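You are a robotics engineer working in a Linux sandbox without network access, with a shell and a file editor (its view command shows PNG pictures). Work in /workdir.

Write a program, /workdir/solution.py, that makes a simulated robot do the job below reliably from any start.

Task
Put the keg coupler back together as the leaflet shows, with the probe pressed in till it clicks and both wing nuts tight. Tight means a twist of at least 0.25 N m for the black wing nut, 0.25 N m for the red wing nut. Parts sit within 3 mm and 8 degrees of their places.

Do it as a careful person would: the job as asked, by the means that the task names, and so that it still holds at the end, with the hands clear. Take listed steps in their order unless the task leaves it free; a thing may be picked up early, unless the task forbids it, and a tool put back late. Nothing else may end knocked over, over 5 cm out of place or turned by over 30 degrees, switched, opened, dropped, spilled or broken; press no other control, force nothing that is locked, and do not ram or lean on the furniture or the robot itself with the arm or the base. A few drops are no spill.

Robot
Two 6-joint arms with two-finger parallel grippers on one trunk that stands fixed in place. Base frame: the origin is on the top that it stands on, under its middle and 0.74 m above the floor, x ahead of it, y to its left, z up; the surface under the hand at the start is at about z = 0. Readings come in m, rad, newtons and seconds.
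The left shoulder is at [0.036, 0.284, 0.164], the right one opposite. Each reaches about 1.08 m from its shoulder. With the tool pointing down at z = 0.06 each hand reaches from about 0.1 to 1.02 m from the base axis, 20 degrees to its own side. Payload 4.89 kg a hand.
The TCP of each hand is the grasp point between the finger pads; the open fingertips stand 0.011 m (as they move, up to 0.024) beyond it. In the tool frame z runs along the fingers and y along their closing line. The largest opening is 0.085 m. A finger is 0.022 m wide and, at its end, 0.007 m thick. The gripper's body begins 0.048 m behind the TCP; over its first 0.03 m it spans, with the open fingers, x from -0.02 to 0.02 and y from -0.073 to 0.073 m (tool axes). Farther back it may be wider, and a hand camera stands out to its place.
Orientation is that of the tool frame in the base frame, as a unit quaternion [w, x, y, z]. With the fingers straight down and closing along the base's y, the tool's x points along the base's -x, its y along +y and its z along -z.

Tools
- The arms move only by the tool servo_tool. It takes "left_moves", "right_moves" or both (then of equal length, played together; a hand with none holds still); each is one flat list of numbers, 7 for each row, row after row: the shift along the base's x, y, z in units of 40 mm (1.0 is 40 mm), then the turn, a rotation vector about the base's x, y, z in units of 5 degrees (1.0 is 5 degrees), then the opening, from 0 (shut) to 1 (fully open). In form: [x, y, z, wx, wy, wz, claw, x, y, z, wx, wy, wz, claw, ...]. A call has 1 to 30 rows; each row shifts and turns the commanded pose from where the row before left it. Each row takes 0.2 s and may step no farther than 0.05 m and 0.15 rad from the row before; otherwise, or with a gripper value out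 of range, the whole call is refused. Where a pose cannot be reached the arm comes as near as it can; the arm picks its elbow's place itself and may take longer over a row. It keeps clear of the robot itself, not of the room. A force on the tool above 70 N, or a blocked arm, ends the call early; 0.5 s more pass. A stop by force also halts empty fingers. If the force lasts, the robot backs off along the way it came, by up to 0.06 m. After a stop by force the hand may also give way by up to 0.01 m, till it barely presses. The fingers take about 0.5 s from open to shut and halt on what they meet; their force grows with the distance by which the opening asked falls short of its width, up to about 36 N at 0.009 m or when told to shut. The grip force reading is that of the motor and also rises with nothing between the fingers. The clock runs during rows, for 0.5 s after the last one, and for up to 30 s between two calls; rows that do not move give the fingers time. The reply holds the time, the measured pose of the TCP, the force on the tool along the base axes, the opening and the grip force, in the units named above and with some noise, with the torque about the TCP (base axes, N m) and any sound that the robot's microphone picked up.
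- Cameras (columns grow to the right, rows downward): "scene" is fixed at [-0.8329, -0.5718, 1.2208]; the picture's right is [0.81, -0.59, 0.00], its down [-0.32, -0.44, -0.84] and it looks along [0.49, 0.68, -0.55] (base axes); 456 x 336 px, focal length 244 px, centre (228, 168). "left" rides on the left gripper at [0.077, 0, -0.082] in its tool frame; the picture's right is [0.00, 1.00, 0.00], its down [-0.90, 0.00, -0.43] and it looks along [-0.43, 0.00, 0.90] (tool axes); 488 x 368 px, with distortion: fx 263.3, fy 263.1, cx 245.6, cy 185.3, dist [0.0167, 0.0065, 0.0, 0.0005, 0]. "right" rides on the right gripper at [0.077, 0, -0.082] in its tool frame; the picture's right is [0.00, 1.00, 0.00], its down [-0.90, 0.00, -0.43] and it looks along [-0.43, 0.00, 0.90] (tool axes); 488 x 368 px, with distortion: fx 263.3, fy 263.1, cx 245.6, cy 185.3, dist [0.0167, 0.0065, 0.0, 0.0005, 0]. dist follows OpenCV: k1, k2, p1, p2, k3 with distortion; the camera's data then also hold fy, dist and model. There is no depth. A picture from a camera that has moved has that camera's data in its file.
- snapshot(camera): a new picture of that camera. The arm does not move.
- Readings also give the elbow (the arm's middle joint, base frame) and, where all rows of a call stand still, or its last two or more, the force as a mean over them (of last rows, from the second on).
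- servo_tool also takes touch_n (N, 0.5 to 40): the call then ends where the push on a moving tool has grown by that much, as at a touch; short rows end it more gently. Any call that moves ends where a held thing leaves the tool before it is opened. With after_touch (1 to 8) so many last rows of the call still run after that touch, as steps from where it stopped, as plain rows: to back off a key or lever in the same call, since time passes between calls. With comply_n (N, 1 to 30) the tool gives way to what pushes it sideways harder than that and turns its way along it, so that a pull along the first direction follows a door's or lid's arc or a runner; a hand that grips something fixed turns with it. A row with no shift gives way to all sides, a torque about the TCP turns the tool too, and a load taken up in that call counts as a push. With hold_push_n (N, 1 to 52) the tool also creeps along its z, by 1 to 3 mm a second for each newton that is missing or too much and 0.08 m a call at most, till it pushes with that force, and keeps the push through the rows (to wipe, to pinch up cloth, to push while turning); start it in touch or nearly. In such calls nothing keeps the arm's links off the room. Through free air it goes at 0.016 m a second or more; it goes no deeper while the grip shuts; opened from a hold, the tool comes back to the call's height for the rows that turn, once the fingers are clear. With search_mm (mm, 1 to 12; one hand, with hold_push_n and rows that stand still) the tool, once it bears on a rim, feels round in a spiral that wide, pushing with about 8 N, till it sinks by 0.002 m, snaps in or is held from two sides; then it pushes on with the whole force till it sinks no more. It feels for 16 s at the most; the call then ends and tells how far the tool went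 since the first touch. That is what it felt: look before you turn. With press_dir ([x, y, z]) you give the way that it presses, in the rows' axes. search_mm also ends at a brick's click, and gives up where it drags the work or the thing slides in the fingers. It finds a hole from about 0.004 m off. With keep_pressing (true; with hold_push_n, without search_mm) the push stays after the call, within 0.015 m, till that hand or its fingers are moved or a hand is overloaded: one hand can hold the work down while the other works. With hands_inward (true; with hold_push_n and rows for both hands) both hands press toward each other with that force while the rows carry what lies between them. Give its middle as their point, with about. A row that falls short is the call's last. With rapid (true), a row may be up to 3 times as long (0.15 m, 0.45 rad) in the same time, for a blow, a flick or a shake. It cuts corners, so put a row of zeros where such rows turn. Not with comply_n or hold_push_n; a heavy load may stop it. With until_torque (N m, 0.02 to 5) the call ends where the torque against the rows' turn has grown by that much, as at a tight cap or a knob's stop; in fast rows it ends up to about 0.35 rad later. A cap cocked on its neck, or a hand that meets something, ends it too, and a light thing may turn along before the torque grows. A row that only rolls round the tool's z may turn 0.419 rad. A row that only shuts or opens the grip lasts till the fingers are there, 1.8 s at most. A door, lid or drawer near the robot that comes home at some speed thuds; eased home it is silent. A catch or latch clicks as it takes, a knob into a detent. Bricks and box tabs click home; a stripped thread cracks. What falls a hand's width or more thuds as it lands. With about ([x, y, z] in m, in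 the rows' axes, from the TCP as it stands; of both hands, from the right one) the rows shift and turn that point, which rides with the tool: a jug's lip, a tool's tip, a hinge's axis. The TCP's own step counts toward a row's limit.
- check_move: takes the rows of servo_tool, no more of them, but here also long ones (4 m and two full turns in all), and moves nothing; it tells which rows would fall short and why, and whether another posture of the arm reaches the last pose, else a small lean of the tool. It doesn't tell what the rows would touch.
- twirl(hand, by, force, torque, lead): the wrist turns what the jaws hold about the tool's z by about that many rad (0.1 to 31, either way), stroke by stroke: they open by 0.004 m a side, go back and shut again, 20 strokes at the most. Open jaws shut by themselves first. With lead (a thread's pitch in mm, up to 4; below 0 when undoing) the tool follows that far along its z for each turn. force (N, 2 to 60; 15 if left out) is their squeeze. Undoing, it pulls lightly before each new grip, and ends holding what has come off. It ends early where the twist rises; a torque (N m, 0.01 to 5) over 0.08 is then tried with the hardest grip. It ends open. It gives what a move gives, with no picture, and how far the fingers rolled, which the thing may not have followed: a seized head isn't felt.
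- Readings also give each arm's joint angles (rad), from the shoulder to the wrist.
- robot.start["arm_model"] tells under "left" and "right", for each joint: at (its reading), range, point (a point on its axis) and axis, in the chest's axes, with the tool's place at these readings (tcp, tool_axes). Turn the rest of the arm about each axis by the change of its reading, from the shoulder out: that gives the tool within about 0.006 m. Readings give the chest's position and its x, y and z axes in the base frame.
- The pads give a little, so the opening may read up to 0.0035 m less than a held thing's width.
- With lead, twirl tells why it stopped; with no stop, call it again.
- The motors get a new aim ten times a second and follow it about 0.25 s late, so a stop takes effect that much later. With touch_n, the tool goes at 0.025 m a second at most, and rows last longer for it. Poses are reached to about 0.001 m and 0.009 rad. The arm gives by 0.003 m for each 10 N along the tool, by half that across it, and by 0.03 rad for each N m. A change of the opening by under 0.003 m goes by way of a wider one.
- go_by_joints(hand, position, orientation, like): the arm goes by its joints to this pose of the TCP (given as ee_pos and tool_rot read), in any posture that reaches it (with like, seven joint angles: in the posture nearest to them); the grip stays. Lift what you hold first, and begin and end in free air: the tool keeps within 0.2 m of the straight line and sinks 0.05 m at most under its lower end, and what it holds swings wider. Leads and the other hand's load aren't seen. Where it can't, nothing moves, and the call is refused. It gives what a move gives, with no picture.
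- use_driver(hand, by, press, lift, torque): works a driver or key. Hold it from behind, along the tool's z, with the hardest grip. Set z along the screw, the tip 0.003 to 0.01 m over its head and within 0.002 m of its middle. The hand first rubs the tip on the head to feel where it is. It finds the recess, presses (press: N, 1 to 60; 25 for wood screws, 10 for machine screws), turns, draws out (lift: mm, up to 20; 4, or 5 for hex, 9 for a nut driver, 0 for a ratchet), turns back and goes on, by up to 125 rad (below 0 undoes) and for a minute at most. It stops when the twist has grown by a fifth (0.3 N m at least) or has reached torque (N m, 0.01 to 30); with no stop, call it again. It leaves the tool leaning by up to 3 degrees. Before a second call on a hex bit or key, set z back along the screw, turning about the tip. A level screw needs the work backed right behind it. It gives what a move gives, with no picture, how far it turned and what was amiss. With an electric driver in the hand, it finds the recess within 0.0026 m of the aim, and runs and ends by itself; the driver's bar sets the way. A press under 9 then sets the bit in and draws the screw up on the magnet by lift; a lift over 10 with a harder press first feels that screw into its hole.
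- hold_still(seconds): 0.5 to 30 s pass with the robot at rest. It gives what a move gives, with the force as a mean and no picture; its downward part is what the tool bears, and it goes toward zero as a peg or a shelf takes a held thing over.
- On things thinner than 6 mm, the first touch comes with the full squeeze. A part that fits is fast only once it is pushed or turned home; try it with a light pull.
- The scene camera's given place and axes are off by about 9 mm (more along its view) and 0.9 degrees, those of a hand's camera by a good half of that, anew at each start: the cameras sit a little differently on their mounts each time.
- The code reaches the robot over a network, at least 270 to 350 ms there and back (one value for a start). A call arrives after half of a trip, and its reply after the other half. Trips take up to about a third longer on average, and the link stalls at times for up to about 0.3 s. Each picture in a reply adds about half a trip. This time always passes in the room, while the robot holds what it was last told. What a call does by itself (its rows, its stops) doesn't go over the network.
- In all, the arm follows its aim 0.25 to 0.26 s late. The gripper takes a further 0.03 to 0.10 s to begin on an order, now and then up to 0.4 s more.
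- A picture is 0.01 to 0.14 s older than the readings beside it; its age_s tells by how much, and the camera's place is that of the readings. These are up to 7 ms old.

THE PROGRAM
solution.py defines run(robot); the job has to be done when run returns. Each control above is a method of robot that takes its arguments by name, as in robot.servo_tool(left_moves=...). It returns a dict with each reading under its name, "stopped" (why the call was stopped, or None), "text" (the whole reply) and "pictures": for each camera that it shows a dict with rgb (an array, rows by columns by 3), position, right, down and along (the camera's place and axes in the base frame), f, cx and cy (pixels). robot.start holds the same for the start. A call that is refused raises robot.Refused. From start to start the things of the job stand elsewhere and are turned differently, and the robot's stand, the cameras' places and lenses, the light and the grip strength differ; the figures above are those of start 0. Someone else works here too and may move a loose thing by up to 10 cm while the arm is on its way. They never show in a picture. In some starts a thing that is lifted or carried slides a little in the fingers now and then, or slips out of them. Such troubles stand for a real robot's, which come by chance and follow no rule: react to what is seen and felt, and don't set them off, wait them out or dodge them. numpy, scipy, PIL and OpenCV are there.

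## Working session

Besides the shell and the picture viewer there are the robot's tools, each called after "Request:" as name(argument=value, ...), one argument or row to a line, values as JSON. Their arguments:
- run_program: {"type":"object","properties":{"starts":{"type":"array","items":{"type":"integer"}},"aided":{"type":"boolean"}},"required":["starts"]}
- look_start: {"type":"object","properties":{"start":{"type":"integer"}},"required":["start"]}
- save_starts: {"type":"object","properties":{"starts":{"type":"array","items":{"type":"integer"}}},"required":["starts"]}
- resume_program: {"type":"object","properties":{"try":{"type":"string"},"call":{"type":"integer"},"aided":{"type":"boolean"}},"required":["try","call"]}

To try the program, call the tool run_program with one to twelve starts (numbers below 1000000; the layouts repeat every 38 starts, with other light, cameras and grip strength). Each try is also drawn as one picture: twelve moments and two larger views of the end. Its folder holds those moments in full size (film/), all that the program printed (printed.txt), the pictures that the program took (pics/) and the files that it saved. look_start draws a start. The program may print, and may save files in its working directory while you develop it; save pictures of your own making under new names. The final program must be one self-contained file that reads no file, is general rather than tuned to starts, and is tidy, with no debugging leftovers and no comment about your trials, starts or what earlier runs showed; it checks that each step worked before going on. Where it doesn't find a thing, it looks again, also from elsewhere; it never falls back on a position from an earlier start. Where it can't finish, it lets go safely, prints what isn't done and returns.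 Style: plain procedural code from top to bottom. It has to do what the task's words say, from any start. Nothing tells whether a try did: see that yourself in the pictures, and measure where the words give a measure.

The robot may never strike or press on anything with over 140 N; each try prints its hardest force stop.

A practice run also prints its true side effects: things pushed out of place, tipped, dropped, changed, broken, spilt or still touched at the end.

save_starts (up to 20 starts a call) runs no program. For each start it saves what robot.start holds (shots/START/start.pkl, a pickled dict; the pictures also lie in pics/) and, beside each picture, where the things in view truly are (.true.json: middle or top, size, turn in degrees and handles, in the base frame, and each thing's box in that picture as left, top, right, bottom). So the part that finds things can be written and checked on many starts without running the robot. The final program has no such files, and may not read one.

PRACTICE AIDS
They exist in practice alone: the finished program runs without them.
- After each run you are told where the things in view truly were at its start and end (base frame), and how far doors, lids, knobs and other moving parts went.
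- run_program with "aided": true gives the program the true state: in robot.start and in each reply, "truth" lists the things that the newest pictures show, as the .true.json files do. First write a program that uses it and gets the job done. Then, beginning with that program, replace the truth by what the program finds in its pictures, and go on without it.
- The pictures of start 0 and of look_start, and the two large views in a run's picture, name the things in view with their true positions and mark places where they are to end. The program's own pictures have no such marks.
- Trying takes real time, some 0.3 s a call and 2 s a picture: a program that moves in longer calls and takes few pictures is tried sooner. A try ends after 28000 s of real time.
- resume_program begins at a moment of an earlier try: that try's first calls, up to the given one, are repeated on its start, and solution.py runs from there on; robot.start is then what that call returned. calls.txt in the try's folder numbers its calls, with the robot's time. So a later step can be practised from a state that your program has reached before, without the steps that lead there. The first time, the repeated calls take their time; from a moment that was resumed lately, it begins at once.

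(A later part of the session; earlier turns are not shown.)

```bash
cd /workdir; sed -n 1,400p src/d_assembly.py
```

```text
# ---------------------------------------------------------------- the leaflet's steps

# For each part in turn: its seat, the height of its foot where it first meets the work, and where it is safely in.
ORDER = [('probe', (0, 0, 45.8), BODY_TOP, 85),
         ('ball', (0, 0, 100), PROBE_TOP, 128),
         ('retainer', (0, 0, 115), PROBE_TOP, 123),
         ('tailpiece', (0, 0, 126.5), 130, 128.3),
         ('black nut', (0, 0, 117), 163.5, 124.5),
         ('valve', (0, GAS_PORT, 65.5), GAS_TOP, 77),
         ('tailpiece', (0, GAS_PORT, 83), 86.5, 84.8),
         ('red nut', (0, GAS_PORT, 73), 120, 80.3)]
STEPS = [dict(number=number, kind=kind, seat=np.array(seat, float), entry=entry, inside=inside, part=None, done=False, failed=[])
         for number, (kind, seat, entry, inside) in enumerate(ORDER)]


def missing_kinds():
    kinds = [step['kind'] for step in STEPS]
    for part in parts:
        kinds.remove(part['kind'])
    return kinds


# ---------------------------------------------------------------- finding a part from close by

def hands_for(place):
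    """The hands that can work at a place, the better one first: the nearer, unless the place is close to its foot."""
    spans = {hand: norm((apply(coupler, place) - arms[hand]['foot'])[:2]) for hand in HANDS}
    return sorted((hand for hand in HANDS if spans[hand] < 720), key=lambda hand: (spans[hand] < ELBOW_ROOM, spans[hand]))


def look_round(robot, place, distance, yaw=0, but=None):
    """A picture of a place from above and one at a slant."""
    for hand in hands_for(place):
        call_on(robot, hand)
        with suppress(NoWay):
            first = look_at(robot, hand, place, yaw, STRAIGHT_DOWN, distance, but=but)
            return [first, look_at(robot, hand, place, yaw, -15, distance - 20, [first], but)]
    raise NoWay('no hand has a view of the place')


def in_view(part, shots, bodies):
    """Whether the pictures would show enough of a part to tell if it is there."""
    return np.mean([len(edge_points(PARTS[part['kind']], part['pose'], shot, bodies)[0]) for shot in shots]) > (30 if len(shots) > 1 else 20)


def review(shots, middle, reach, dismissed):
    """Bring what is known of the loose parts in an area up to date."""
    for part in loose():
        kind = part['kind']
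        if norm((middle_of(kind, part['pose']) - middle)[:2]) < reach:
            others = screens() + [body_of(other) for other in loose() if other is not part]
            if in_view(part, shots, others):
                part['pose'], score = refit(kind, part['pose'], shots, others)
                if score < 0.7 * SEEN:
                    forget(part)
    find_parts(shots, missing_kinds(), middle[:2], (reach, reach), dismissed)


def survey(shots, dismissed):
    """Add the loose parts that these pictures show anywhere on the table."""
    find_parts(shots, missing_kinds(), apply(inv(coupler), (290, 0, 0))[:2], (330, 540), dismissed)


def side_yaw(place):
    """A yaw at which the camera sees a place from the side that faces the middle of the table."""
    return -80 * np.sign(apply(coupler, place)[1])


def search_spots(last):
    """Places to look at, each with a distance and a yaw: round the coupler's foot, then over the whole table twice."""
    def nearest_first(spots):
        return sorted(spots, key=lambda spot: norm((spot - last)[:2]))

    close = nearest_first(np.array([(x, y, 0) for x in (-45, 45) for y in (-75, 45)]))
    wide = apply(inv(coupler), [(x, y, 0) for x in (90, 240, 390, 540) for y in range(-400, 401, 200) if x > 90 or abs(y) < 400])
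    wide = nearest_first(spot for spot in wide if openness(spot, [fixtures['leaflet']]) > 30)
    return [(spot, 220, 0) for spot in close] + [(spot, 320, 0) for spot in wide] + [(spot, 320, side_yaw(spot)) for spot in wide]


def locate(robot, kind, last):
    """A loose part of this kind as it lies now, and the close pictures that show it."""
    searches = [(last, 320, 0), FIRST_VIEWS + OTHER_VIEWS, *search_spots(last)]
    dismissed = []
    while searches and len(dismissed) < 12:
        if loose(kind):
            part = min(loose(kind), key=lambda part: tilt_of(part['pose']))
            place = middle_of(kind, part['pose'])
            for distance, yaw in ((220, 0), (180, side_yaw(place))):
                shots = look_round(robot, place, distance, yaw, but=part)
                if not perched(part):
                    forget(part)
                review(shots, place, 120, dismissed)
                for found in loose(kind):
                    if norm(middle_of(kind, found['pose']) - place) < 35:
                        return found, shots
            dismissed.append((kind, place))
            searches.insert(0, (place * (1, 1, 0), 320, 0))
        elif isinstance(searches[0], list):
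            survey(overview(robot, searches.pop(0)), dismissed)
        else:
            spot, distance, yaw = searches.pop(0)
            with suppress(NoWay):
                review(look_round(robot, spot, distance, yaw), spot, distance / 2, dismissed)
    raise Lost(f'the {kind} is nowhere to be seen')


# ---------------------------------------------------------------- picking up

# For each part: the height at which it is held, its width there, how far the fingertips reach past that point,
# and, where it matters, the turns of the hand against the part that suit this grip.
NUT_GRIPS = [(11, 34, 6, (0, -15, 15, -30, 30)), (18, 58, 6, (90,))]
GRIPS = {'probe': [(68, 24.4, 10, None), (28, 20, 7, None)],
         'ball': [(6, 12, 4, None)],
         'retainer': [(13, 21, 4.5, None)],
         'tailpiece': [(22, 10.4, 7, None), (27, 10.4, 7, None)],
         'valve': [(18.5, 21, 4.5, None)],
         'black nut': NUT_GRIPS,
         'red nut': NUT_GRIPS}
# Grips that serve only to turn a part over.
STEM_GRIPS = {'retainer': [(3.5, 13.4, 4, None)], 'valve': [(6, 9.8, 4, None)]}
PITCHES = (-36, -28, -15, 0, 15, 25, 35, 45, 52)
STEEPEST = 66
# The lean at which a part that is put down does not yet fall over.
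STEADY = {'probe': 5, 'ball': 180, 'retainer': 20, 'tailpiece': 32, 'valve': 5, 'black nut': 25, 'red nut': 25}
HOVER = frame((0, 0, -40))
SQUEEZE = 9


def wrapped(angle):
    return (angle + 180) % 360 - 180


def askew(angle):
    """The least turn that makes up for this one in a thing that looks the same after half a turn."""
    return (angle + 90) % 180 - 90


def awkwardness(yaw, pitch):
    return (yaw / 110) ** 2 + abs(pitch) / 20


def upright_pitch(load):
    """The hand's pitch at which what it holds stands upright."""
    return np.degrees(np.arctan2(load['pose'][0, 2], -load['pose'][2, 2]))


def upward(pose):
    return [raised(pose, height) for height in range(0, 130, 16)]


def room_cost(poses, bodies, load):
    """What a tight spot costs the hand, or None where it has no room. The first pose may come close to the floor."""
    widths = load['width'], load['opening']
    if clearance(poses[:1], bodies, 0.7, widths) < 0.7:
        return None
    room = clearance([raised(pose, 6) for pose in poses], bodies, 6, widths)
    if room < 1.2 or clearance([raised(poses[-1], 250)], bodies, HEADROOM + 2, widths) < HEADROOM + 2:
        return None
    return (6 - room) ** 2 / 5


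def seatings(step, load, bodies):
    """(cost, tool pose) pairs that stand the load on its seat and leave the hand room, the best first."""
    upright, pitch = inv(load['pose']), upright_pitch(load)
    if abs(pitch) > STEEPEST:
        return iter(())
    yaw = numbers_of(upright)[5]
    headings = (90, -90) if step['kind'] == 'probe' else np.arange(-150, 151, 30) - yaw
    lift = max(0, step['inside'] - step['seat'][2] - 2)
    options = [(awkwardness(wrapped(yaw + heading), pitch), placed(spin(heading), step['seat']) @ upright)
               for heading in headings]
    return best_first(options, lambda tool: room_cost(upward(raised(tool, lift)), bodies, load))


def standing(load, spot, yaw, pitch):
    """The tool's pose, turned like this, at which its load or else its fingers are down on the table at a spot."""
    pose = centred(load['kind'], pointing(yaw, pitch) @ load['pose'], spot)
    tool = dropped(load['kind'], pose) @ inv(load['pose'])
    lowest = min(apply(tool, shape['corners'])[:, 2].min() for shape in fingers(load['width'], load['opening']))
    return raised(tool, max(0, 1 - lowest))


def lean_cost(kind, lean):
    """What it costs to put a part down, leaning by this much, and to take it again."""
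    if abs(lean) <= STEADY[kind]:
        return 6 + 6 * abs(lean) / STEADY[kind]
    return 24 + max(0, abs(lean) - 85) / 4


def landings(load):
    """(cost, pitch) pairs at which the hand can put its load down on the bare table, the best first."""
    kind, lean = load['kind'], upright_pitch(load)

    def extra_cost(pitch):
        tool = standing(load, (200, 0, 0), 0, pitch)
        fall = (tool @ load['pose'] - dropped(kind, tool @ load['pose']))[2, 3]
        return fall if clearance([tool], [(TABLE, HERE)], 0.9, (load['opening'],)) >= 0.9 and fall < 6 else None

    pitches = np.clip(lean, -STEEPEST, STEEPEST) * np.linspace(1, 0, 11)
    return best_first([(lean_cost(kind, pitch - lean) + abs(pitch) / 40, pitch) for pitch in {*pitches}], extra_cost)


def on_rim(part):
    return part['kind'].endswith('nut') and 60 < tilt_of(part['pose']) < 120


def grasps(step, part):
    """Ways to take a part, the best first. Each has the tool's pose and the load that the hand then holds."""
    if on_rim(part):
        return ()
    kind, pose = part['kind'], part['pose']
    bodies = obstacles(part)
    options = []
    for height, width, reach, turns in GRIPS[kind] + (STEM_GRIPS.get(kind, []) if tilt_of(pose) > 120 else []):
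        if 8 < tilt_of(pose) < 172:
            base, turns = np.degrees(np.arctan2(pose[1, 2], pose[0, 2])), (0,)
        else:
            base = heading_of(pose) if turns else 0
        for turn, half, pitch in itertools.product(turns or range(0, 180, 15), (0, 180), PITCHES):
            yaw = wrapped(base + turn + half)
            tool = placed(pointing(yaw, pitch), apply(pose, (0, 0, height)))
            held = inv(tool) @ (centred(kind, tool @ DOWN, tool[:3, 3]) if kind == 'ball' else pose)
            lean = upright_pitch(dict(pose=held))
            least = abs(lean) / 20 if abs(lean) <= STEEPEST else lean_cost(kind, abs(lean) - STEEPEST)
            for side, depth, margin in itertools.product((0, -3.5, 3.5, -7, 7), {reach, 2.5, 8}, (6, 3.5)):
                shift = np.array((side, 0, depth - fingertip(width)))
                cost = (awkwardness(yaw, pitch) + least + abs(side) / 5 + abs(depth - reach) / 2 + (6 - margin) / 3
                        + (abs(turn) / 30 if turns else 0))
                load = dict(kind=kind, pose=placed(held, held[:3, 3] - shift), height=height, width=width,
                            opening=width + 2 * margin)
                options.append((cost, dict(tool=placed(tool, apply(tool, shift)), load=load, turn=(yaw, pitch), least=least)))

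    def extra_cost(grasp):
        tool, load = grasp['tool'], grasp['load']
        astray = [tool @ frame((x, 0, 1.2)) for x in (-1.2, 1.2)]
        if clearance(astray, [body_of(part)], 0.2, (load['width'] + 1.5, load['opening'])) < 0.2:
            return None
        back = approach(tool)
        here = room_cost(back, bodies, load)
        if here is None or any(gap(PARTS[kind]['pieces'], pose @ load['pose'], bodies, 0) < -1.5 for pose in back[1:]):
            return None
        there = min(next(ways, (99, None))[0] for ways in (seatings(step, load, bodies), landings(load)))
        blind = hidden(middle_of(kind, pose)[None], (tool @ HOVER @ CAMERA)[:3, 3], bodies)[0]
        return here + there + 3 * blind - grasp['least']

    return (grasp for _, grasp in best_first(options, extra_cost))


def approach(tool):
    """Poses on the hand's way to a pose and back: along its fingers, and straight up from there."""
    return [tool, *between(tool, tool @ HOVER, [0.5]), *upward(tool @ HOVER)]


def useful_shifts(part):
    """The shifts that bring a part into the open or tip a nut off its rim, each with its cost and the height to push at."""
    pieces, pose = body_of(part)
    if on_rim(part):
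        return [(0, -30 * pose[:3, 2] * (1, 1, 0), 24)]
    bodies = obstacles(part)
    walls = [(BODY, HERE)] + [body for body in bodies if body is not fixtures['table'] and body is not fixtures['station']]
    middle = middle_of(part['kind'], pose)
    lift = (0, 0, 6 if floor_under(corners_of(part['kind'], pose)).any() else 3)
    shifts = []
    for heading, length in itertools.product(range(0, 360, 20), (45, 25, 12)):
        way = spin(heading)[:3, 0]
        room = min(openness(middle + length * way, walls), 60)
        if (room > min(openness(middle, walls) + 3, 45)
                and all(gap(pieces, frame(far * way + lift) @ pose, bodies, 0) > -1.5 for far in range(length, 0, -5))):
            x, y, _ = apply(coupler, middle + length * way)
            shifts.append((np.hypot(x - 280, abs(y) - 180) / 25 - room / 3, length * way, 2.5))
    return shifts


def tops_of(part):
    """Places on top of a part: over its middle and near its ends."""
    pieces, pose = body_of(part)
    for share in (1, 0.2, 1.8):
        line = apply(pose, share * middle_of(part['kind'], HERE)) + np.outer(range(80), (0, 0, 1))
        yield from line[np.min([outside(shape, apply(inv(pose), line)) for shape in pieces], axis=0) < 0][-1:]


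def nudges(part):
    """Straight ways, as (start, end), along which the shut fingertips push a part or else roll it, the best first."""
    pieces, pose = body_of(part)
    bodies, tops = obstacles(part), list(tops_of(part))
    outline = apply(pose, np.vstack([shape['points'] for shape in pieces]))
    tips = box((-11, 11), (-11, 11), (fingertip(0) - 6, fingertip(0)))['corners']
    options = []
    for cost, shift, height in useful_shifts(part):
        way, up = shift / norm(shift), np.array((0, 0, 1))
        across = np.cross(up, way)
        sides = (outline @ across).min() + np.ptp(outline @ across) * np.array((0.5, 0.15, 0.85))
        rears = [(outline[abs(outline @ across - side) < 14] @ way).min() * way + side * across for side in sides]
        for yaw, pitch in itertools.product(range(-165, 166, 15), (0, -15, 15, -30, 30, 45, 58)):
            turn = pointing(yaw, pitch)
            low = apply(turn, tips)
            low = low[low[:, 2] < low[:, 2].min() + 9]
            front = ((low @ way).max() + 4) * way + (low @ across).mean() * across + low[:, 2].min() * up
            edge = apply(turn, (-10 * np.sign(pitch), 0, fingertip(0) - 1))
            places = [(2 * bool(k), rear + (outline[:, 2].min() + height) * up - front) for k, rear in enumerate(rears)]
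            for extra, place in places + [(10, top - edge) for top in tops]:
                options.append((cost + extra + awkwardness(yaw, pitch) / 2, (placed(turn, place), placed(turn, place + shift + 4 * way))))

    def extra_cost(nudge):
        if clearance(nudge, bodies, 1.5, (0,)) < 1.5 or clearance(evenly(*nudge, 8, 8), bodies, 1.5, (0,)) < 1.5:
            return None
        costs = [room_cost(approach(tool), bodies, dict(width=0, opening=0)) for tool in nudge]
        if None in costs or clearance(approach(raised(nudge[0], 6)), [body_of(part)], 1, (0,)) < 1:
            return None
        return sum(costs)

    return (nudge for _, nudge in best_first(options, extra_cost))


def nudge_out(robot, part):
    """Move a part that cannot be grasped a little way."""
    for hand in hands_for(part['pose'][:3, 3]):
        call_on(robot, hand)
        refused = set()
        for start, end in nudges(part):
            turn = tuple(numbers_of(start)[3:].round())
            if turn not in refused and try_travel(robot, hand, raised(start, 6) @ HOVER, 0, then=[start, end]):
                if not feel(robot, hand, raised(start, 6), 3, step=4)['stopped']:
                    feel(robot, hand, start, 3, step=1)
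                    feel(robot, hand, end, 6, step=3)
                    part['pose'] = frame((aim_of(hand) - start)[:3, 3] * (0.6, 0.6, 0)) @ part['pose']
                clear = raised(between(aim_of(hand), start, [0.15])[0], 6)
                glide(robot, hand, clear, clear @ HOVER, pace=15)
                return
            refused.add(turn)
    raise Lost(f'the {part["kind"]} lies where no finger gets at it')


def reach_for(robot, step, part):
    """Bring a hand over a part, set to grasp it in a way that has not yet failed; gives the hand and the grasp."""
    for hand in hands_for(part['pose'][:3, 3]):
        call_on(robot, hand)
        refused = set()
        for grasp in grasps(step, part):
            if grasp['turn'] not in refused and (hand, grasp['turn']) not in step['failed']:
                if try_travel(robot, hand, grasp['tool'] @ HOVER, grasp['load']['opening'], then=[grasp['tool']]):
                    return hand, grasp
                refused.add(grasp['turn'])
                if len(refused) > 40:
                    break
    nudge_out(robot, part)
    raise NoWay(f'no hand could get at the {part["kind"]} where it lay')


def holds(hand):
    load = arms[hand]['load']
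    return bool(load) and abs(arms[hand]['width'] + 0.5 - load['width']) < 3.5


def shut_on(robot, hand, width):
    for opening in (width + 2, width - 2, width - SQUEEZE):
        set_opening(robot, hand, opening)


def squared(pose, height):
    """A part's pose in the hand once the pads have centred and squared it at this height."""
    point, axis = apply(pose, (0, 0, height)), pose[:3, 2]
    turn = np.degrees(np.cross(axis, axis * (1, 0, 1) / norm(axis[::2])))
    return frame(point * (1, 0, 1), turn) @ frame(-point) @ pose


def pick_up(robot, step, part, shots):
    """Take a loose part; gives the hand that then holds it."""
    kind = part['kind']
    hand, grasp = reach_for(robot, step, part)
    step['failed'].append((hand, grasp['turn']))
    shot = take_picture(robot, hand)
    pose, _ = refit(kind, part['pose'], shots + [shot], screens(part))
    if in_view(part, [shot], screens(part)) and proof(kind, pose, [shot], screens(part)) < 0.6 * SEEN:
        raise Mishap(f'the {kind} is no longer where it was')
    tool = frame(middle_of(kind, pose) - middle_of(kind, part['pose'])) @ grasp['tool']
    touched = feel(robot, hand, tool, 6, step=4)['stopped']
    if norm((tool_pose(hand) - tool)[:3, 3]) > 3:
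        raise Mishap(f'the fingers did not get down to the {kind}')
    if touched:
        glide(robot, hand, tool_pose(hand) @ frame((0, 0, -0.7)))
    load = grasp['load']
    held = inv(tool_pose(hand)) @ tool @ load['pose'] if kind == 'ball' else inv(tool_pose(hand)) @ pose
    shut_on(robot, hand, load['width'])
    arms[hand]['load'] = dict(load, pose=squared(held, load['height']))
    if not holds(hand):
        raise Mishap(f'the fingers missed the {kind}')
    step['failed'].pop()
    forget(part)
    glide(robot, hand, raised(aim_of(hand), 2), aim_of(hand) @ HOVER, pace=15)
    return hand


# ---------------------------------------------------------------- putting down and putting in

FREE_SPOT = [lathe([(40, 1), (40, 30)], spacing=10)]
```

```bash
cd /workdir; sed -n 400,800p src/d_assembly.py
```

```text
def regard_load(robot, hand):
    """Look how the part now sits in the hand, in which it may have slid."""
    shot = take_picture(robot, hand)
    load, tool = arms[hand]['load'], tool_of(shot)
    kind = load['kind']
    if not holds(hand):
        raise Mishap(f'the {kind} has slipped out')
    spreads = 0.8, 0.3, 2, 0.3, 0.01 if kind == 'ball' else 2, 0.01 if kind in ROUND else 5
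    fits = []
    for slide in (0, -2.5, -5, -7.5, -10, -12.5, 2.5, 5):
        fits.append(settle(kind, raised(tool @ load['pose'], slide), [shot], screens(), spreads, (4, 3, 2, 1.5),
                           spin(numbers_of(tool)[5])))
        if fits[-1][1] > SURE:
            break
    pose, score = max(fits, key=lambda fit: fit[1])
    if score < 0.6 * SEEN:
        raise Mishap(f'the {kind} sits askew in the hand')
    load['pose'] = inv(tool) @ pose


def release(robot, hand):
    """Let go of the load and draw back."""
    set_opening(robot, hand, arms[hand]['load']['opening'])
    arms[hand]['load'] = None
    glide(robot, hand, raised(aim_of(hand), 40), pace=20)


def load_pose(hand):
    return tool_pose(hand) @ arms[hand]['load']['pose']


def set_down(robot, hand):
    """Put the load on a free spot of the table, as nearly upright as the hand can and with room to take it again."""
    load = arms[hand]['load']
    kind, bodies = load['kind'], obstacles()
    pitches = list(landings(load))[:5]
    options = []
    for spot in apply(inv(coupler), [(x, y, 0) for x in range(140, 430, 40) for y in range(-360, 361, 40)]):
        room = gap(FREE_SPOT, frame(spot), bodies, 40)
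        if room > 0 and hands_for(spot)[:1] == [hand]:
            far = norm((spot - aim_of(hand)[:3, 3])[:2])
            options += [(cost + awkwardness(yaw, 0) / 2 + far / 150 - room / 12, (spot, yaw, pitch))
                        for cost, pitch in pitches for yaw in (0, -45, 45, -90, 90)]

    def extra_cost(option):
        spot, yaw, pitch = option
        tool = standing(load, *option)
        cost = room_cost(upward(tool), bodies, load)
        if cost is not None and tilt_of(tool @ load['pose']) > STEADY[kind]:
            again = placed(pointing(yaw, -36 * np.sign(upright_pitch(load))), apply(tool @ load['pose'], (0, 0, GRIPS[kind][0][0])))
            cost += 8 * (clearance(approach(raised(again, 30)), bodies, 10, (45,)) < 10 or wrist_span(hand, again) < ELBOW_ROOM + 20)
        return cost

    for _, option in itertools.islice(best_first(options, extra_cost), 80):
        tool = standing(load, *option)
        if try_travel(robot, hand, raised(tool, 20), then=[tool]):
            feel(robot, hand, raised(tool, -8), 3, step=1.5)
            parts.append(dict(kind=kind, pose=load_pose(hand), fitted=False))
            release(robot, hand)
            return
    raise NoWay(f'there is no free spot for the {kind}')


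def over_seat(hand, step, height):
    """The tool's pose that holds the load upright over its seat with its foot at this height."""
    held = arms[hand]['load']['pose']
    heading = heading_of(aim_of(hand) @ held)
    if step['kind'] == 'probe':
        heading = 90 * np.sign(heading)
    return placed(spin(heading), (*step['seat'][:2], height)) @ inv(held)


def count_as_in(step, pose):
    step['part'] = dict(kind=step['kind'], pose=placed(pose, step['seat']), fitted=True)
    parts.append(step['part'])


def put_in(robot, hand, step):
    """Carry the load to its seat, lower it till it is in and let go."""
    load = arms[hand]['load']
    kind, high = step['kind'], step['entry'] + 22
    for _, tool in seatings(step, load, obstacles()):
        if try_travel(robot, hand, raised(tool, high - step['seat'][2]), then=[tool]):
            break
    else:
        raise NoWay(f'the {kind} has to be taken in another grip')
    regard_load(robot, hand)
    glide(robot, hand, over_seat(hand, step, step['entry'] + 6), pace=10)
    feel(robot, hand, over_seat(hand, step, step['seat'][2] - 3), 3, step=1.5)
    if holds(hand) and load_pose(hand)[2, 3] > step['inside']:
        servo(robot, hand, [aim_of(hand)], hold_push_n=6, search_mm=4, press_dir=[0, 0, -1])
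    if not holds(hand):
        raise Mishap(f'the {kind} has slipped out')
    if load_pose(hand)[2, 3] > step['inside']:
        glide(robot, hand, raised(aim_of(hand), high - load_pose(hand)[2, 3]), pace=10)
        raise Mishap(f'the {kind} does not go in')
    count_as_in(step, load_pose(hand))
    release(robot, hand)


# ---------------------------------------------------------------- checking a seat

def seen_on_seat(step, shots, above):
    """Whether the pictures show the part upright on its seat, or at most so far above it; its pose is fitted to them."""
    kind, part = step['kind'], step['part']
    bodies = screens(part)
    poses = [placed(spin(heading), step['seat'] + (0, 0, height)) for height in np.arange(-2, above + 3, 2)
             for heading in ([0] if kind in ROUND else range(0, 180, 5))]
    poses.sort(key=lambda pose: -agreement(PARTS[kind], pose, shots, bodies)[0, 0])
    spreads = 0.3, 0.3, 3, 3, 3, 0.01 if kind in ROUND else 10
    pose, score = max((settle(kind, pose, shots, bodies, spreads, (4, 3, 2, 1.5)) for pose in poses[:3]), key=lambda fit: fit[1])
    offset = pose[:3, 3] - step['seat']
    part['pose'] = placed(spin(heading_of(pose)), step['seat'] + (0, 0, np.clip(offset[2], 0, above)))
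    return score > SEEN and norm(offset[:2]) < 2.5 and -3 < offset[2] < above and tilt_of(pose) < 7


def take_back(step):
    forget(step['part'])
    step.update(part=None, done=False)


def check_seat(robot, step, shots=(), above=2.5):
    """Make sure that a part is on its seat, or at most so far above it; if not, it counts as loose again."""
    kind, expected = step['kind'], heading_of(step['part']['pose'])
    if shots and seen_on_seat(step, shots, above):
        if kind in ROUND or abs(askew(heading_of(step['part']['pose']) - expected)) < 15:
            return
    shots = look_round(robot, middle_of(kind, frame(step['seat'])), 160, but=step['part'])
    if seen_on_seat(step, shots, above):
        return
    take_back(step)
    perches = [placed(spin(heading) @ frame(turn=(0, tilt, 0)), step['seat'] + (0, 0, height))
               for height in np.arange(0, step['entry'] - step['seat'][2] + 4, 4)
               for tilt in (0, 12, 25) for heading in range(0, 360, 15)]
    perches.sort(key=lambda pose: -proof(kind, pose, shots, screens()))
    pose, score = max((settle(kind, pose, shots, screens(), (4, 4, 4, 10, 10, 10), (6, 4, 3, 2, 1.5)) for pose in perches[:10]),
                      key=lambda fit: fit[1])
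    if score > SEEN:
        parts.append(dict(kind=kind, pose=pose, fitted=False))
    raise Mishap(f'the {kind} is not on its seat')


def look_into_probe(robot):
    """The brightness across the probe's bore where the ball comes to lie, as logarithms."""
    hand = hands_for((0, 0, 0))[0]
    call_on(robot, hand)
    shot = look_at(robot, hand, (0, 0, PROBE_TOP), 0, STRAIGHT_DOWN, 130, but=STEPS[0]['part'])
    points = floor_grid((0, 0), (3.5, 3.5), 0.5).reshape(-1, 3) + (0, 0, 108)
    return np.log(sample(shot['rgb'].mean(2), project(shot, points)[None]) + 10)


def check_ball(robot, step):
    """Make sure that the probe's bore no longer looks as it did when empty."""
    if abs(look_into_probe(robot) - step['empty']).mean() < 0.4:
        take_back(step)
        raise Mishap('the ball is not in the probe')


# ---------------------------------------------------------------- pressing the probe home

PROBE_WIDTH = 24.4
COLLAR_TOP = 52.5


def press_probe(robot, hand, step):
    """Grip the probe with the fingertips on its collar, square the flats to the rails and press till it clicks."""
    def grip(yaw, foot):
        return placed(pointing(yaw), (0, 0, foot + COLLAR_TOP + fingertip(PROBE_WIDTH)))

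    pose, home = step['part']['pose'], step['seat'][2]
    yaw = askew(heading_of(pose) - 90)
    travel(robot, hand, grip(yaw, pose[2, 3] + 45), PROBE_WIDTH + 8)
    feel(robot, hand, grip(yaw, pose[2, 3] + 2), 5, step=4)
    if tool_pose(hand)[2, 3] > grip(0, pose[2, 3] + 8)[2, 3]:
        raise Mishap('the fingers met the probe')
    shut_on(robot, hand, PROBE_WIDTH)
    if abs(yaw) > 1:
        roll(robot, hand, -yaw, 4)
    clicked = 'snap' in feel(robot, hand, grip(0, home - 15), 34)['text']
    proud = tool_pose(hand)[2, 3] - grip(0, home)[2, 3]
    set_opening(robot, hand, PROBE_WIDTH + 6)
    glide(robot, hand, grip(0, home + 50), pace=20)
    if abs(proud) > (4 if clicked else 1):
        raise Mishap('the probe does not go home')
    step['part']['pose'] = placed(spin(90), step['seat'])


# ---------------------------------------------------------------- screwing a nut down

NUT_WIDTH = 34
NUT_OPENING = 41
# The twist in N m at which a nut is snug, and the push in N, at least 20 mm from its axis, that makes it tight.
SNUG, TIGHT = 0.18, 23


def nut_grip(step, yaw):
    return placed(pointing(yaw), (*step['seat'][:2], step['part']['pose'][2, 3] + 7 + fingertip(NUT_WIDTH)))


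def plan_stroke(hand, step):
    """The yaws at which the longest free clockwise stroke begins and ends, with the fingers between the wings."""
    bodies = obstacles(step['part'])
    yaws = np.arange(105, -166, -3) if hand == 'left' else np.arange(165, -106, -3)
    turns = [clearance([nut_grip(step, yaw)], bodies, 2, (NUT_WIDTH,)) >= 2 for yaw in yaws] + [False]
    opens = [clearance(upward(nut_grip(step, yaw))[:3], bodies, 1.5, (NUT_WIDTH, NUT_OPENING)) >= 1.5 for yaw in yaws]
    strokes = []
    for first, start in enumerate(yaws):
        off = askew(start - heading_of(step['part']['pose']))
        if abs(off) <= 41 and opens[first]:
            strokes += [((start - yaws[last]) * (1 - (off / 70) ** 2), start, yaws[last])
                        for last in range(first + 1, turns.index(False, first)) if opens[last]]
    if not strokes:
        raise NoWay(f'there is no room to turn the {step["kind"]}')
    return max(strokes)[1:]


def stroke(robot, hand, step):
    """Grip the nut, turn it as far as the hand can or till it is snug, and let go; gives whether it is snug."""
    start, end = plan_stroke(hand, step)
    if norm((aim_of(hand)[:3, 3] - step['seat'])[:2]) > 5 or arms[hand]['opening'] != NUT_OPENING:
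        travel(robot, hand, raised(nut_grip(step, start), 45), NUT_OPENING)
    elif abs(turn := start - numbers_of(aim_of(hand))[5]) > 10:
        roll(robot, hand, turn, 20)
    glide(robot, hand, raised(nut_grip(step, start), 22), pace=20)
    if feel(robot, hand, nut_grip(step, start), 8, step=5)['stopped']:
        raise Mishap(f'the fingers met the {step["kind"]}')
    set_opening(robot, hand, NUT_WIDTH - SQUEEZE)
    snug = bool(roll(robot, hand, end - start, 15, hold_push_n=5, until_torque=SNUG)['stopped'])
    end = numbers_of(aim_of(hand))[5]
    step['part']['pose'] = step['part']['pose'] @ spin(end - start)
    set_opening(robot, hand, NUT_OPENING)
    glide(robot, hand, raised(nut_grip(step, end), 26), pace=20)
    return snug


def wing_pushes(step):
    """Straight ways, as (start, end), along which the shut fingertips push a wing clockwise, the best first."""
    nut = step['part']['pose']
    bodies = obstacles(step['part'])
    options = []
    for wing, turn in itertools.product((0, 180), (0, 90, 180, 270)):
        along, across = (13, 11) if turn % 180 else (11, 13)
        start, end = (nut @ spin(wing) @ placed(pointing(turn), (20.5 + along, y, 8 + fingertip(0)))
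                      for y in (across + 7, across - 12))
        options.append((awkwardness(numbers_of(start)[5], 0) + (0 if turn % 180 else 0.5), (start, end)))

    def extra_cost(push):
        room = clearance([*upward(push[0]), *evenly(*push, 5, 5), *upward(push[1])], bodies, 8, (0,))
        return (8 - room) ** 2 / 8 if room > 2 else None

    return (push for _, push in best_first(options, extra_cost))


def tighten(robot, hand, step):
    """Push a wing with the shut fingertips; gives whether the nut withstands the whole push."""
    for start, end in wing_pushes(step):
        if try_travel(robot, hand, raised(start, 45), 0, then=[start, end]):
            if feel(robot, hand, start, 6, step=5)['stopped']:
                raise Mishap(f'the fingers met the {step["kind"]}')
            tight = 'as much as was asked' in str(feel(robot, hand, end, TIGHT, step=0.8)['stopped'])
            back = between(aim_of(hand), start, [0.6])[0]
            glide(robot, hand, back, raised(back, 45), pace=15)
            return tight
    raise NoWay(f'there is no room to push a wing of the {step["kind"]}')


def screw_down(robot, hand, step):
    """Turn the nut stroke by stroke till it is snug, then push it tight."""
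    snug = False
    for _ in range(30):
        check_seat(robot, step, [take_picture(robot, hand)], 10)
        call_on(robot, hand)
        if snug and tighten(robot, hand, step):
            return
        snug = False if snug else stroke(robot, hand, step)
    raise Mishap(f'the {step["kind"]} does not get tight')


# ---------------------------------------------------------------- the job

def clear_coupler(robot, step):
    """Take any other loose part off the coupler."""
    for part in loose():
        if perched(part) and part['kind'] != step['kind']:
            shots = look_round(robot, middle_of(part['kind'], part['pose']), 200, but=part)
            set_down(robot, pick_up(robot, next(other for other in STEPS if other['kind'] == part['kind']), part, shots))


def do_step(robot, step):
    """Do one step of the leaflet, or what is left of it, and check it."""
    kind = step['kind']
    clear_coupler(robot, step)
    if kind == 'ball' and 'empty' not in step:
        step['empty'] = look_into_probe(robot)
    if step['part']:
        hand = hands_for(step['seat'])[0]
        call_on(robot, hand)
        look_at(robot, hand, middle_of(kind, step['part']['pose']), 0, 0, 150, but=step['part'])
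    else:
        part, shots = locate(robot, kind, step.get('last', step['seat']) * (1, 1, 0))
        step['last'] = part['pose'][:3, 3]
        hand = pick_up(robot, step, part, shots)
        put_in(robot, hand, step)
    if kind == 'probe':
        check_seat(robot, step, [take_picture(robot, hand)], 34)
        call_on(robot, hand)
        press_probe(robot, hand, step)
    elif kind == 'ball':
        check_ball(robot, step)
    elif kind.endswith('nut'):
        screw_down(robot, hand, step)
        check_seat(robot, step)
    else:
        check_seat(robot, step, [take_picture(robot, hand)])
    step['done'] = True


def let_go(robot, hand):
    """Lower the load where it is till it bears on something, and let go."""
    feel(robot, hand, raised(aim_of(hand), -load_pose(hand)[2, 3] - 20), 3, step=4)
    release(robot, hand)


def free_hand(robot, hand, step):
    """After a mishap: put down whatever is still held, or else open the fingers and draw back."""
    for put_away in (set_down, let_go):
        with suppress(Mishap):
            if holds(hand):
                put_away(robot, hand)
                return
    if arms[hand]['load']:
        step['last'] = load_pose(hand)[:3, 3]
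        if not step['part'] and norm((step['last'] - step['seat'])[:2]) < 15 and step['last'][2] > step['seat'][2] - 9:
            count_as_in(step, load_pose(hand))
        arms[hand]['load'] = None
    widths = (round(arms[hand]['width']),)
    if clearance([tool_pose(hand)], obstacles(), HEADROOM, widths) < HEADROOM:
        set_opening(robot, hand, max(arms[hand]['width'] + 7, arms[hand]['opening']))
        glide(robot, hand, aim_of(hand) @ HOVER, pace=20)


def doubt_below(step):
    """After a mishap at an empty seat, have the loose-fitting part under that seat checked again."""
    below = STEPS[step['number'] - 1]
    if not step['part'] and below['kind'] in ROUND and not any(map(perched, loose())):
        below['done'] = False


def assemble(robot):
    """Work through the leaflet; a step that goes wrong is tried again from how things then are."""
    patience = 24
    while patience > 0 and (left := [step for step in STEPS if not step['done']]):
        try:
            do_step(robot, left[0])
        except Mishap as mishap:
            print(mishap)
            patience -= 12 if isinstance(mishap, Lost) else 1
            for hand in HANDS:
                with suppress(Mishap):
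                    free_hand(robot, hand, left[0])
            doubt_below(left[0])


def run(robot):
    note(robot.start)
    for hand in HANDS:
        arms[hand].update(aim=arms[hand]['reading'], opening=OPEN, load=None,
                          foot=1000 * np.array(robot.start['arm_model'][hand]['point'][0]))
    for views in (FIRST_VIEWS, OTHER_VIEWS + FIRST_VIEWS):
        try:
            survey(get_bearings(robot, views), [])
        except Mishap as mishap:
            print(mishap)
        else:
            assemble(robot)
            break
    for hand in HANDS:
        with suppress(Mishap):
            travel(robot, hand, rest_pose(hand))
    left = [step['kind'] for step in STEPS if not step['done']]
    print('Not done: ' + ', '.join(left) if left else 'The coupler is back together.')
```

```bash
cd /workdir; cat dev/lib.py; echo ----; cat dev/show.py; echo ----; cat dev/ed.py; echo ----; cat dev/mkresume.py; echo ---; cat dev/r1.py; echo ---; cat dev/t53.py; echo; ls runs | tail -30
```

```text
import pickle, glob, time, sys, json
import numpy as np
np.set_printoptions(suppress=True, linewidth=200)
for _f in sorted(glob.glob('src/[a-z]_*.py')): exec(open(_f).read())
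NAMES = {'check ball': 'ball', 'ball retainer': 'retainer', 'brass tailpiece': 'tailpiece', 'gas check valve': 'valve', 'black wing nut': 'black nut', 'red wing nut': 'red nut', 'coupler probe': 'probe'}
def shots_of(d):
    S=[pickle.load(open(f,'rb')) for f in sorted(glob.glob(d+'/s???.pkl'))]
    for s in S: s['rgb']=s['rgb'].astype('f'); s['vivid']=vivid(s['rgb'])
    restore(S[-1]); return S
def restore(s):
    arms.update(s['arms']); coupler[:]=s['coupler']; parts[:]=s['parts']
    fixtures.update(table=(TABLE,HERE),station=(STANDS+BODY,HERE),leaflet=s['leaflet'],mast=(MAST, inv(coupler)))
def overlay(shot,items,centre=None,half=50,sc=3,text=''):
    im=cv2.resize(shot['rgb'][:,:,::-1],None,fx=sc,fy=sc,interpolation=cv2.INTER_CUBIC).clip(0,255); im=(255*(im/255.)**.75).astype('u1')
    for model,pose in items:
        for u,v in (edge_points(model,pose,shot,[(STANDS+BODY,HERE)])[1]+.5)*sc-.5:
            if 0<=v<im.shape[0]-1 and 0<=u<im.shape[1]-1: im[int(round(v)),int(round(u))]=(0,255,255) if model is not PARTS['tailpiece'] and model is not PARTS['valve'] else (255,255,0)
    if centre is not None:
        u,v=np.clip(project(shot,centre)[0].round().astype(int),0,(487,367)); im=cv2.copyMakeBorder(im,*[half*sc]*4,0)[v*sc:(v+2*half)*sc,u*sc:(u+2*half)*sc]
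    im=im[::-1,::-1].copy(); cv2.putText(im,text,(2,10),0,.35,(255,255,255)); return im
def sheet(ims,cols,out='v/a.png'):
    ims=list(ims)
    while len(ims)%cols: ims.append(0*ims[0])
    cv2.imwrite(out,np.vstack([np.hstack(ims[i:i+cols]) for i in range(0,len(ims),cols)]))

def truth_of(shots):
    T={}
    for s in shots:
        for t in s['truth'] or []:
            if t['name'] in NAMES:
                c=apply(inv(coupler),np.array(t['centre'])*1000); k=NAMES[t['name']]
                T[k,int(t['centre'][0]*1000)//9,int(t['centre'][1]*1000)//9]=(k,c,t['yaw'],t['tilt'])
    return list(T.values())
def versus(kind,pose,T):
    m=middle_of(kind,pose); c=[t for t in T if t[0]==kind]
    if not c: return m*np.nan,0,0
    t=min(c,key=lambda t:norm(t[1]-m))
    return m-t[1],tilt_of(pose)-t[3],0 if kind in ROUND else (heading_of(pose)-t[2]+90)%180-90
ALL=['probe','ball','retainer','tailpiece','black nut','valve','tailpiece','red nut']
----
# usage: show.py cols half sc run:n[:what] ...   what: load | kind name | none
exec(open('dev/lib.py').read())
cols,half,sc=map(int,sys.argv[1:4]); ims=[]
for a in sys.argv[4:]:
    d,n,*w=a.split(':'); w=w[0] if w else 'load'
    s=pickle.load(open('runs/%s/s%03d.pkl'%(d,int(n)),'rb')); s['rgb']=s['rgb'].astype('f'); s['vivid']=vivid(s['rgb']); restore(s)
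    L=arms[s['hand']]['load']
    if w=='load' and L:
        pose=tool_of(s)@L['pose']; items=[(PARTS[L['kind']],pose)]; c=middle_of(L['kind'],pose); txt=str(agreement(PARTS[L['kind']],pose,[s],screens(),L['kind'])[:,0].round(2))
    elif w.isdigit():
        st=STEPS[int(w)]; pose=frame(st['seat']); items=[(PARTS[st['kind']],pose)]; c=middle_of(st['kind'],pose); txt=str(agreement(PARTS[st['kind']],pose,[s],screens(),st['kind'])[:,0].round(2))
    else:
        items=[(PARTS[p['kind']],p['pose']) for p in parts] if w=='parts' else []; C=camera_of(s); c=apply(C,(0,0,100)) if w!='tip' else apply(tool_of(s),(0,0,30)); txt=''
    ims.append(overlay(s,items,c if half else None,half=half,sc=sc,text=a[-14:]+' '+txt))
sheet(ims,cols)
----
def edit(p,*pairs):
    s=open(p).read()
    for a,b in pairs:
        assert s.count(a)==1,(p,s.count(a),a)
        s=s.replace(a,b)
    open(p,'w').write(s)
def between(p,a,b,new):
    s=open(p).read(); i=s.index(a); j=s.index(b,i) if b else len(s)
    open(p,'w').write(s[:i]+new+s[j:])
A,B,C,D,H='src/a_geometry.py','src/b_vision.py','src/c_motion.py','src/d_assembly.py','dev/hook.py'
----
# usage: mkresume.py run shotnumber body.py : solution.py = src + hook + saved state + body (defines go(robot))
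import sys,pickle,base64,glob,zlib
s=pickle.load(open('runs/%s/s%03d.pkl'%(sys.argv[1],int(sys.argv[2])),'rb'))
st={k:s[k] for k in ('arms','coupler','parts','leaflet')}
out=''.join(open(f).read() for f in sorted(glob.glob('src/[a-z]_*.py')))+open('dev/hook.py').read()
out+='''
import base64 as _b, zlib as _z
def _restore(robot):
    s = _pk.loads(_z.decompress(_b.b64decode(%r)))
    arms.update(s['arms']); coupler[:] = s['coupler']; parts[:] = s['parts']
    fixtures.update(table=(TABLE, HERE), station=(STANDS + BODY, HERE), leaflet=s['leaflet'], mast=(MAST, inv(coupler)))
    for step, part in zip(STEPS, [p for p in parts if p['fitted']]): step.update(part=part, done=True)
    global _CAP
    _CAP += robot.start['clock']
    note(robot.start)
    for hand in HANDS: arms[hand].update(aim=arms[hand]['reading'], foot=np.array((60, 420 if hand == 'left' else -420, 0.)))
'''%base64.b64encode(zlib.compress(pickle.dumps(st)))
out+=open(sys.argv[3]).read()+'''
def _run(robot):
    _restore(robot); go(robot)
'''
open('solution.py','w').write(out)
---
def go(robot):
    fixtures['leaflet'] = LEAFLET, frame((175, 122, 0), (0, 0, -5))
    STEPS[4]['last'] = np.array((222, -215, 0.))
    for s in STEPS[5:]: s['done'] = True
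    global screw_down, check_seat
    screw_down = check_seat = lambda *a: None
    assemble(robot)
_CAP = 1100
---
exec(open('dev/lib.py').read())
_bm=best_match
def best_match(*a):
    r=_bm(*a); global SC; SC=r[0]; return r
for d in sorted(glob.glob('runs/02[89]_*')+glob.glob('runs/03*')):
    try: S=[pickle.load(open(d+'/s%03d.pkl'%n,'rb')) for n in range(7)]
    except Exception: continue
    restore(S[6]); S=S[:6]
    for s in S: s['rgb']=s['rgb'].astype('f')
    t=[t for s in S for t in s['truth'] if t['name']=='leaflet'][0]
    T=inv(coupler)@frame(np.array(t['centre'])*(1000,1000,0),(0,0,t['yaw']+90))@frame((-96.5,0,0))
    t0=time.time(); L=find_leaflet(S); e=inv(T)@L[1]; sc=SC; t1=time.time()-t0
    c=coupler.copy(); coupler[:]=HERE; e2=inv(c)@find_station(S)
    print(d[5:], e[:2,3].round(), round(heading_of(e),1), round(sc,2), '%.1fs'%t1, e2[:2,3].round(), round(heading_of(e2),1), round(SC,2))

030_start13
030_start15
030_start16
030_start2
030_start9
031_start0
031_start10
031_start11
031_start13
031_start15
031_start16
031_start17
031_start2
031_start4
031_start9
032_start15
033_start0
034_start0
035_start20
035_start21
035_start22
035_start23
035_start24
035_start25
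035_start38
035_start47
035_start48
035_start49
035_start51
035_start53
```

```bash
cd /workdir; cut -c1-220 runs/035_start49/log.txt; echo; cut -c1-200 runs/035_start47/log.txt | grep -v "^ *[0-9]* servo" | sed -n 20,110p
```

```text
  90 get_bearings [265.35  90.25] real 82
 142 locate probe s15 0.65 mid [-255.8  -83.9   12.6] T86 Y104 err [-58.4 105.3 -27.4] true T0 Y68 known 8 real 600
 182 MISHAP in nudge_out : the probe lies where no finger gets at it s15
 203 locate probe s17 0.64 mid [-255.7  -83.3   17.1] T90 Y-79 err [-58.3 105.8 -22.9] true T0 Y68 known 8 real 692
 222 MISHAP in nudge_out : the probe lies where no finger gets at it s17
 229 END real 713 0

 564 locate tailpiece s48 0.72 mid [-76.  -31.3  18.5] T0 Y0 err [0.3 0.  0.5] true T0 Y80 known 8 real 1185
 577 reach_for left yaw 0 pitch 0 open 22 held [-0.   0.  17.5]
 590 pick_up w10.5 g36 held [ 0.4 -0.  39.3]
 596 regard_load s50 0.44 held [-0.3  0.2 41.4] yaw -0 mid [ -1.1   2.2 168.2] T1 Y1 err [ 0.3  0.4 -1.8] true T0 Y80
 607 seen_on_seat s51 ok 0.62 foot 127.5 mid [  0.   0. 146.] T0 Y-0 err [0.4 0.2 1. ] true T1 Y80
 620 locate black nut s53 0.57 mid [92.5 89.3 12. ] T0 Y103 err [1.  0.5 0. ] true T0 Y-77 known 8 real 1245
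 643 reach_for left yaw -77 pitch 0 open 46 held [-0.  -0.  17.4]
 657 pick_up w33.8 g35 held [ 0.2 -0.  26.8]
 664 regard_load s55 0.58 held [-1.8  0.3 28.4] yaw -0 mid [  2.8   1.3 197.6] T1 Y179 err [ 2.2  0.5 -1.4] true T0 Y0
 680 seen_on_seat s56 ok 0.53 foot 121.0 mid [  0.   0. 133.] T0 Y-0 err [ 1.4  0.2 -2. ] true T1 Y0
 699 stroke 12..-165 ended -165 snug 0
 700 seen_on_seat s57 NOT 0.39 foot 121.3 mid [  0.    0.  133.3] T0 Y105 err [0.4 0.2 0.3] true T0 Y-178
 723 seen_on_seat s59 ok 0.47 foot 121.1 mid [  0.    0.  133.1] T0 Y1 err [0.4 0.2 0.1] true T0 Y-178
 748 stroke 15..-165 ended -165 snug 0
 750 seen_on_seat s60 NOT 0.41 foot 119.9 mid [  0.    0.  131.9] T0 Y1 err [-0.6  0.2 -1.1] true T1 Y1
 771 seen_on_seat s62 ok 0.53 foot 120.5 mid [  0.    0.  132.5] T0 Y1 err [-0.6  0.2 -0.5] true T1 Y1
 796 stroke 15..-165 ended -165 snug 0
 797 seen_on_seat s63 NOT 0.38 foot 120.6 mid [  0.    0.  132.6] T0 Y109 err [0.4 0.2 0.6] true T0 Y-180
 819 seen_on_seat s65 ok 0.48 foot 119.1 mid [  0.    0.  131.1] T0 Y-0 err [ 0.4  0.2 -0.9] true T0 Y-180
 845 stroke 12..-165 ended -165 snug 0
 846 seen_on_seat s66 ok 0.43 foot 118.8 mid [  0.    0.  130.8] T0 Y3 err [ 0.4 -0.8 -0.2] true T1 Y2
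 865 stroke 15..-165 ended -165 snug 0
 866 seen_on_seat s67 ok 0.42 foot 117.7 mid [  0.    0.  129.7] T0 Y2 err [ 0.4  0.2 -0.3] true T0 Y-178
 885 stroke 15..-165 ended -165 snug 0
 886 seen_on_seat s68 NOT 0.39 foot 117.0 mid [  0.   0. 129.] T0 Y103 err [ 0.4  0.2 -0. ] true T0 Y2
 908 seen_on_seat s70 ok 0.51 foot 117.0 mid [  0.   0. 129.] T0 Y2 err [ 0.4  0.2 -0. ] true T0 Y2
 926 stroke 15..-165 ended -3 snug 1
 928 seen_on_seat s71 NOT 0.40 foot 117.1 mid [  0.    0.  129.1] T0 Y70 err [ 0.4 -0.8  0.1] true T1 Y-18
 945 seen_on_seat s73 ok 0.46 foot 117.0 mid [  0.   0. 129.] T0 Y163 err [ 0.4 -0.8 -0. ] true T1 Y-18
 967 tighten yaw -17 tight 1
 983 seen_on_seat s75 NOT 0.38 foot 117.5 mid [  0.    0.  129.5] T0 Y154 err [ 0.4 -0.8  0.5] true T1 Y-25
 983 MISHAP in check_seat : the black nut is not on its seat s75
1000 locate black nut s77 0.48 mid [  0.8   1.6 128.5] T1 Y155 err [ 1.2  0.9 -0.5] true T1 Y-25 known 8 real 1640
1037 reach_for left yaw -10 pitch 35 open 46 held [-0.  -0.  17.4]
1050 MISHAP in pick_up : the left hand stopped: stopped in row 9 (left hand): the held thing left the tool; the commanded pose is now the measured one s78
1065 seen_on_seat s80 NOT 0.21 foot 126.5 mid [  0.   0. 145.] T0 Y0 err [ -0.6  -0.8 -11. ] true T1 Y78
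1075 seen_on_seat s82 NOT 0.29 foot 129.0 mid [  0.    0.  147.5] T0 Y-0 err [-0.6 -0.8 -8.5] true T1 Y78
1075 MISHAP in check_seat : the tailpiece is not on its seat s82
1083 seen_on_seat s84 NOT 0.00 foot 117.5 mid [  0.   0. 125.] T0 Y0 err [ 0.4 -0.8 -9. ] true T1 Y22
1093 seen_on_seat s86 NOT 0.00 foot 117.5 mid [  0.   0. 125.] T0 Y0 err [ 0.4 -0.8 -9. ] true T1 Y22
1093 MISHAP in check_seat : the retainer is not on its seat s86
1997 MISHAP in locate : the right hand stopped: stopped in row 4 (right hand): the force on the tool passed its limit at 79 N (the readings are from after the stop); the commanded pose is now the meas
2304 END real 2966 2
```

```bash
cd /workdir; python dev/show.py 4 40 4 035_start47:56:parts 035_start47:57:parts 035_start47:58:parts 035_start47:59:parts 035_start47:71:parts 035_start47:73:parts 035_start47:74:parts 035_start47:75:parts; cp v/a.png v/a47.png; python dev/show.py 2 0 1 035_start49:14:parts 035_start49:15:parts 035_start49:16:parts 035_start49:17:parts
```

```text
(no output)
```

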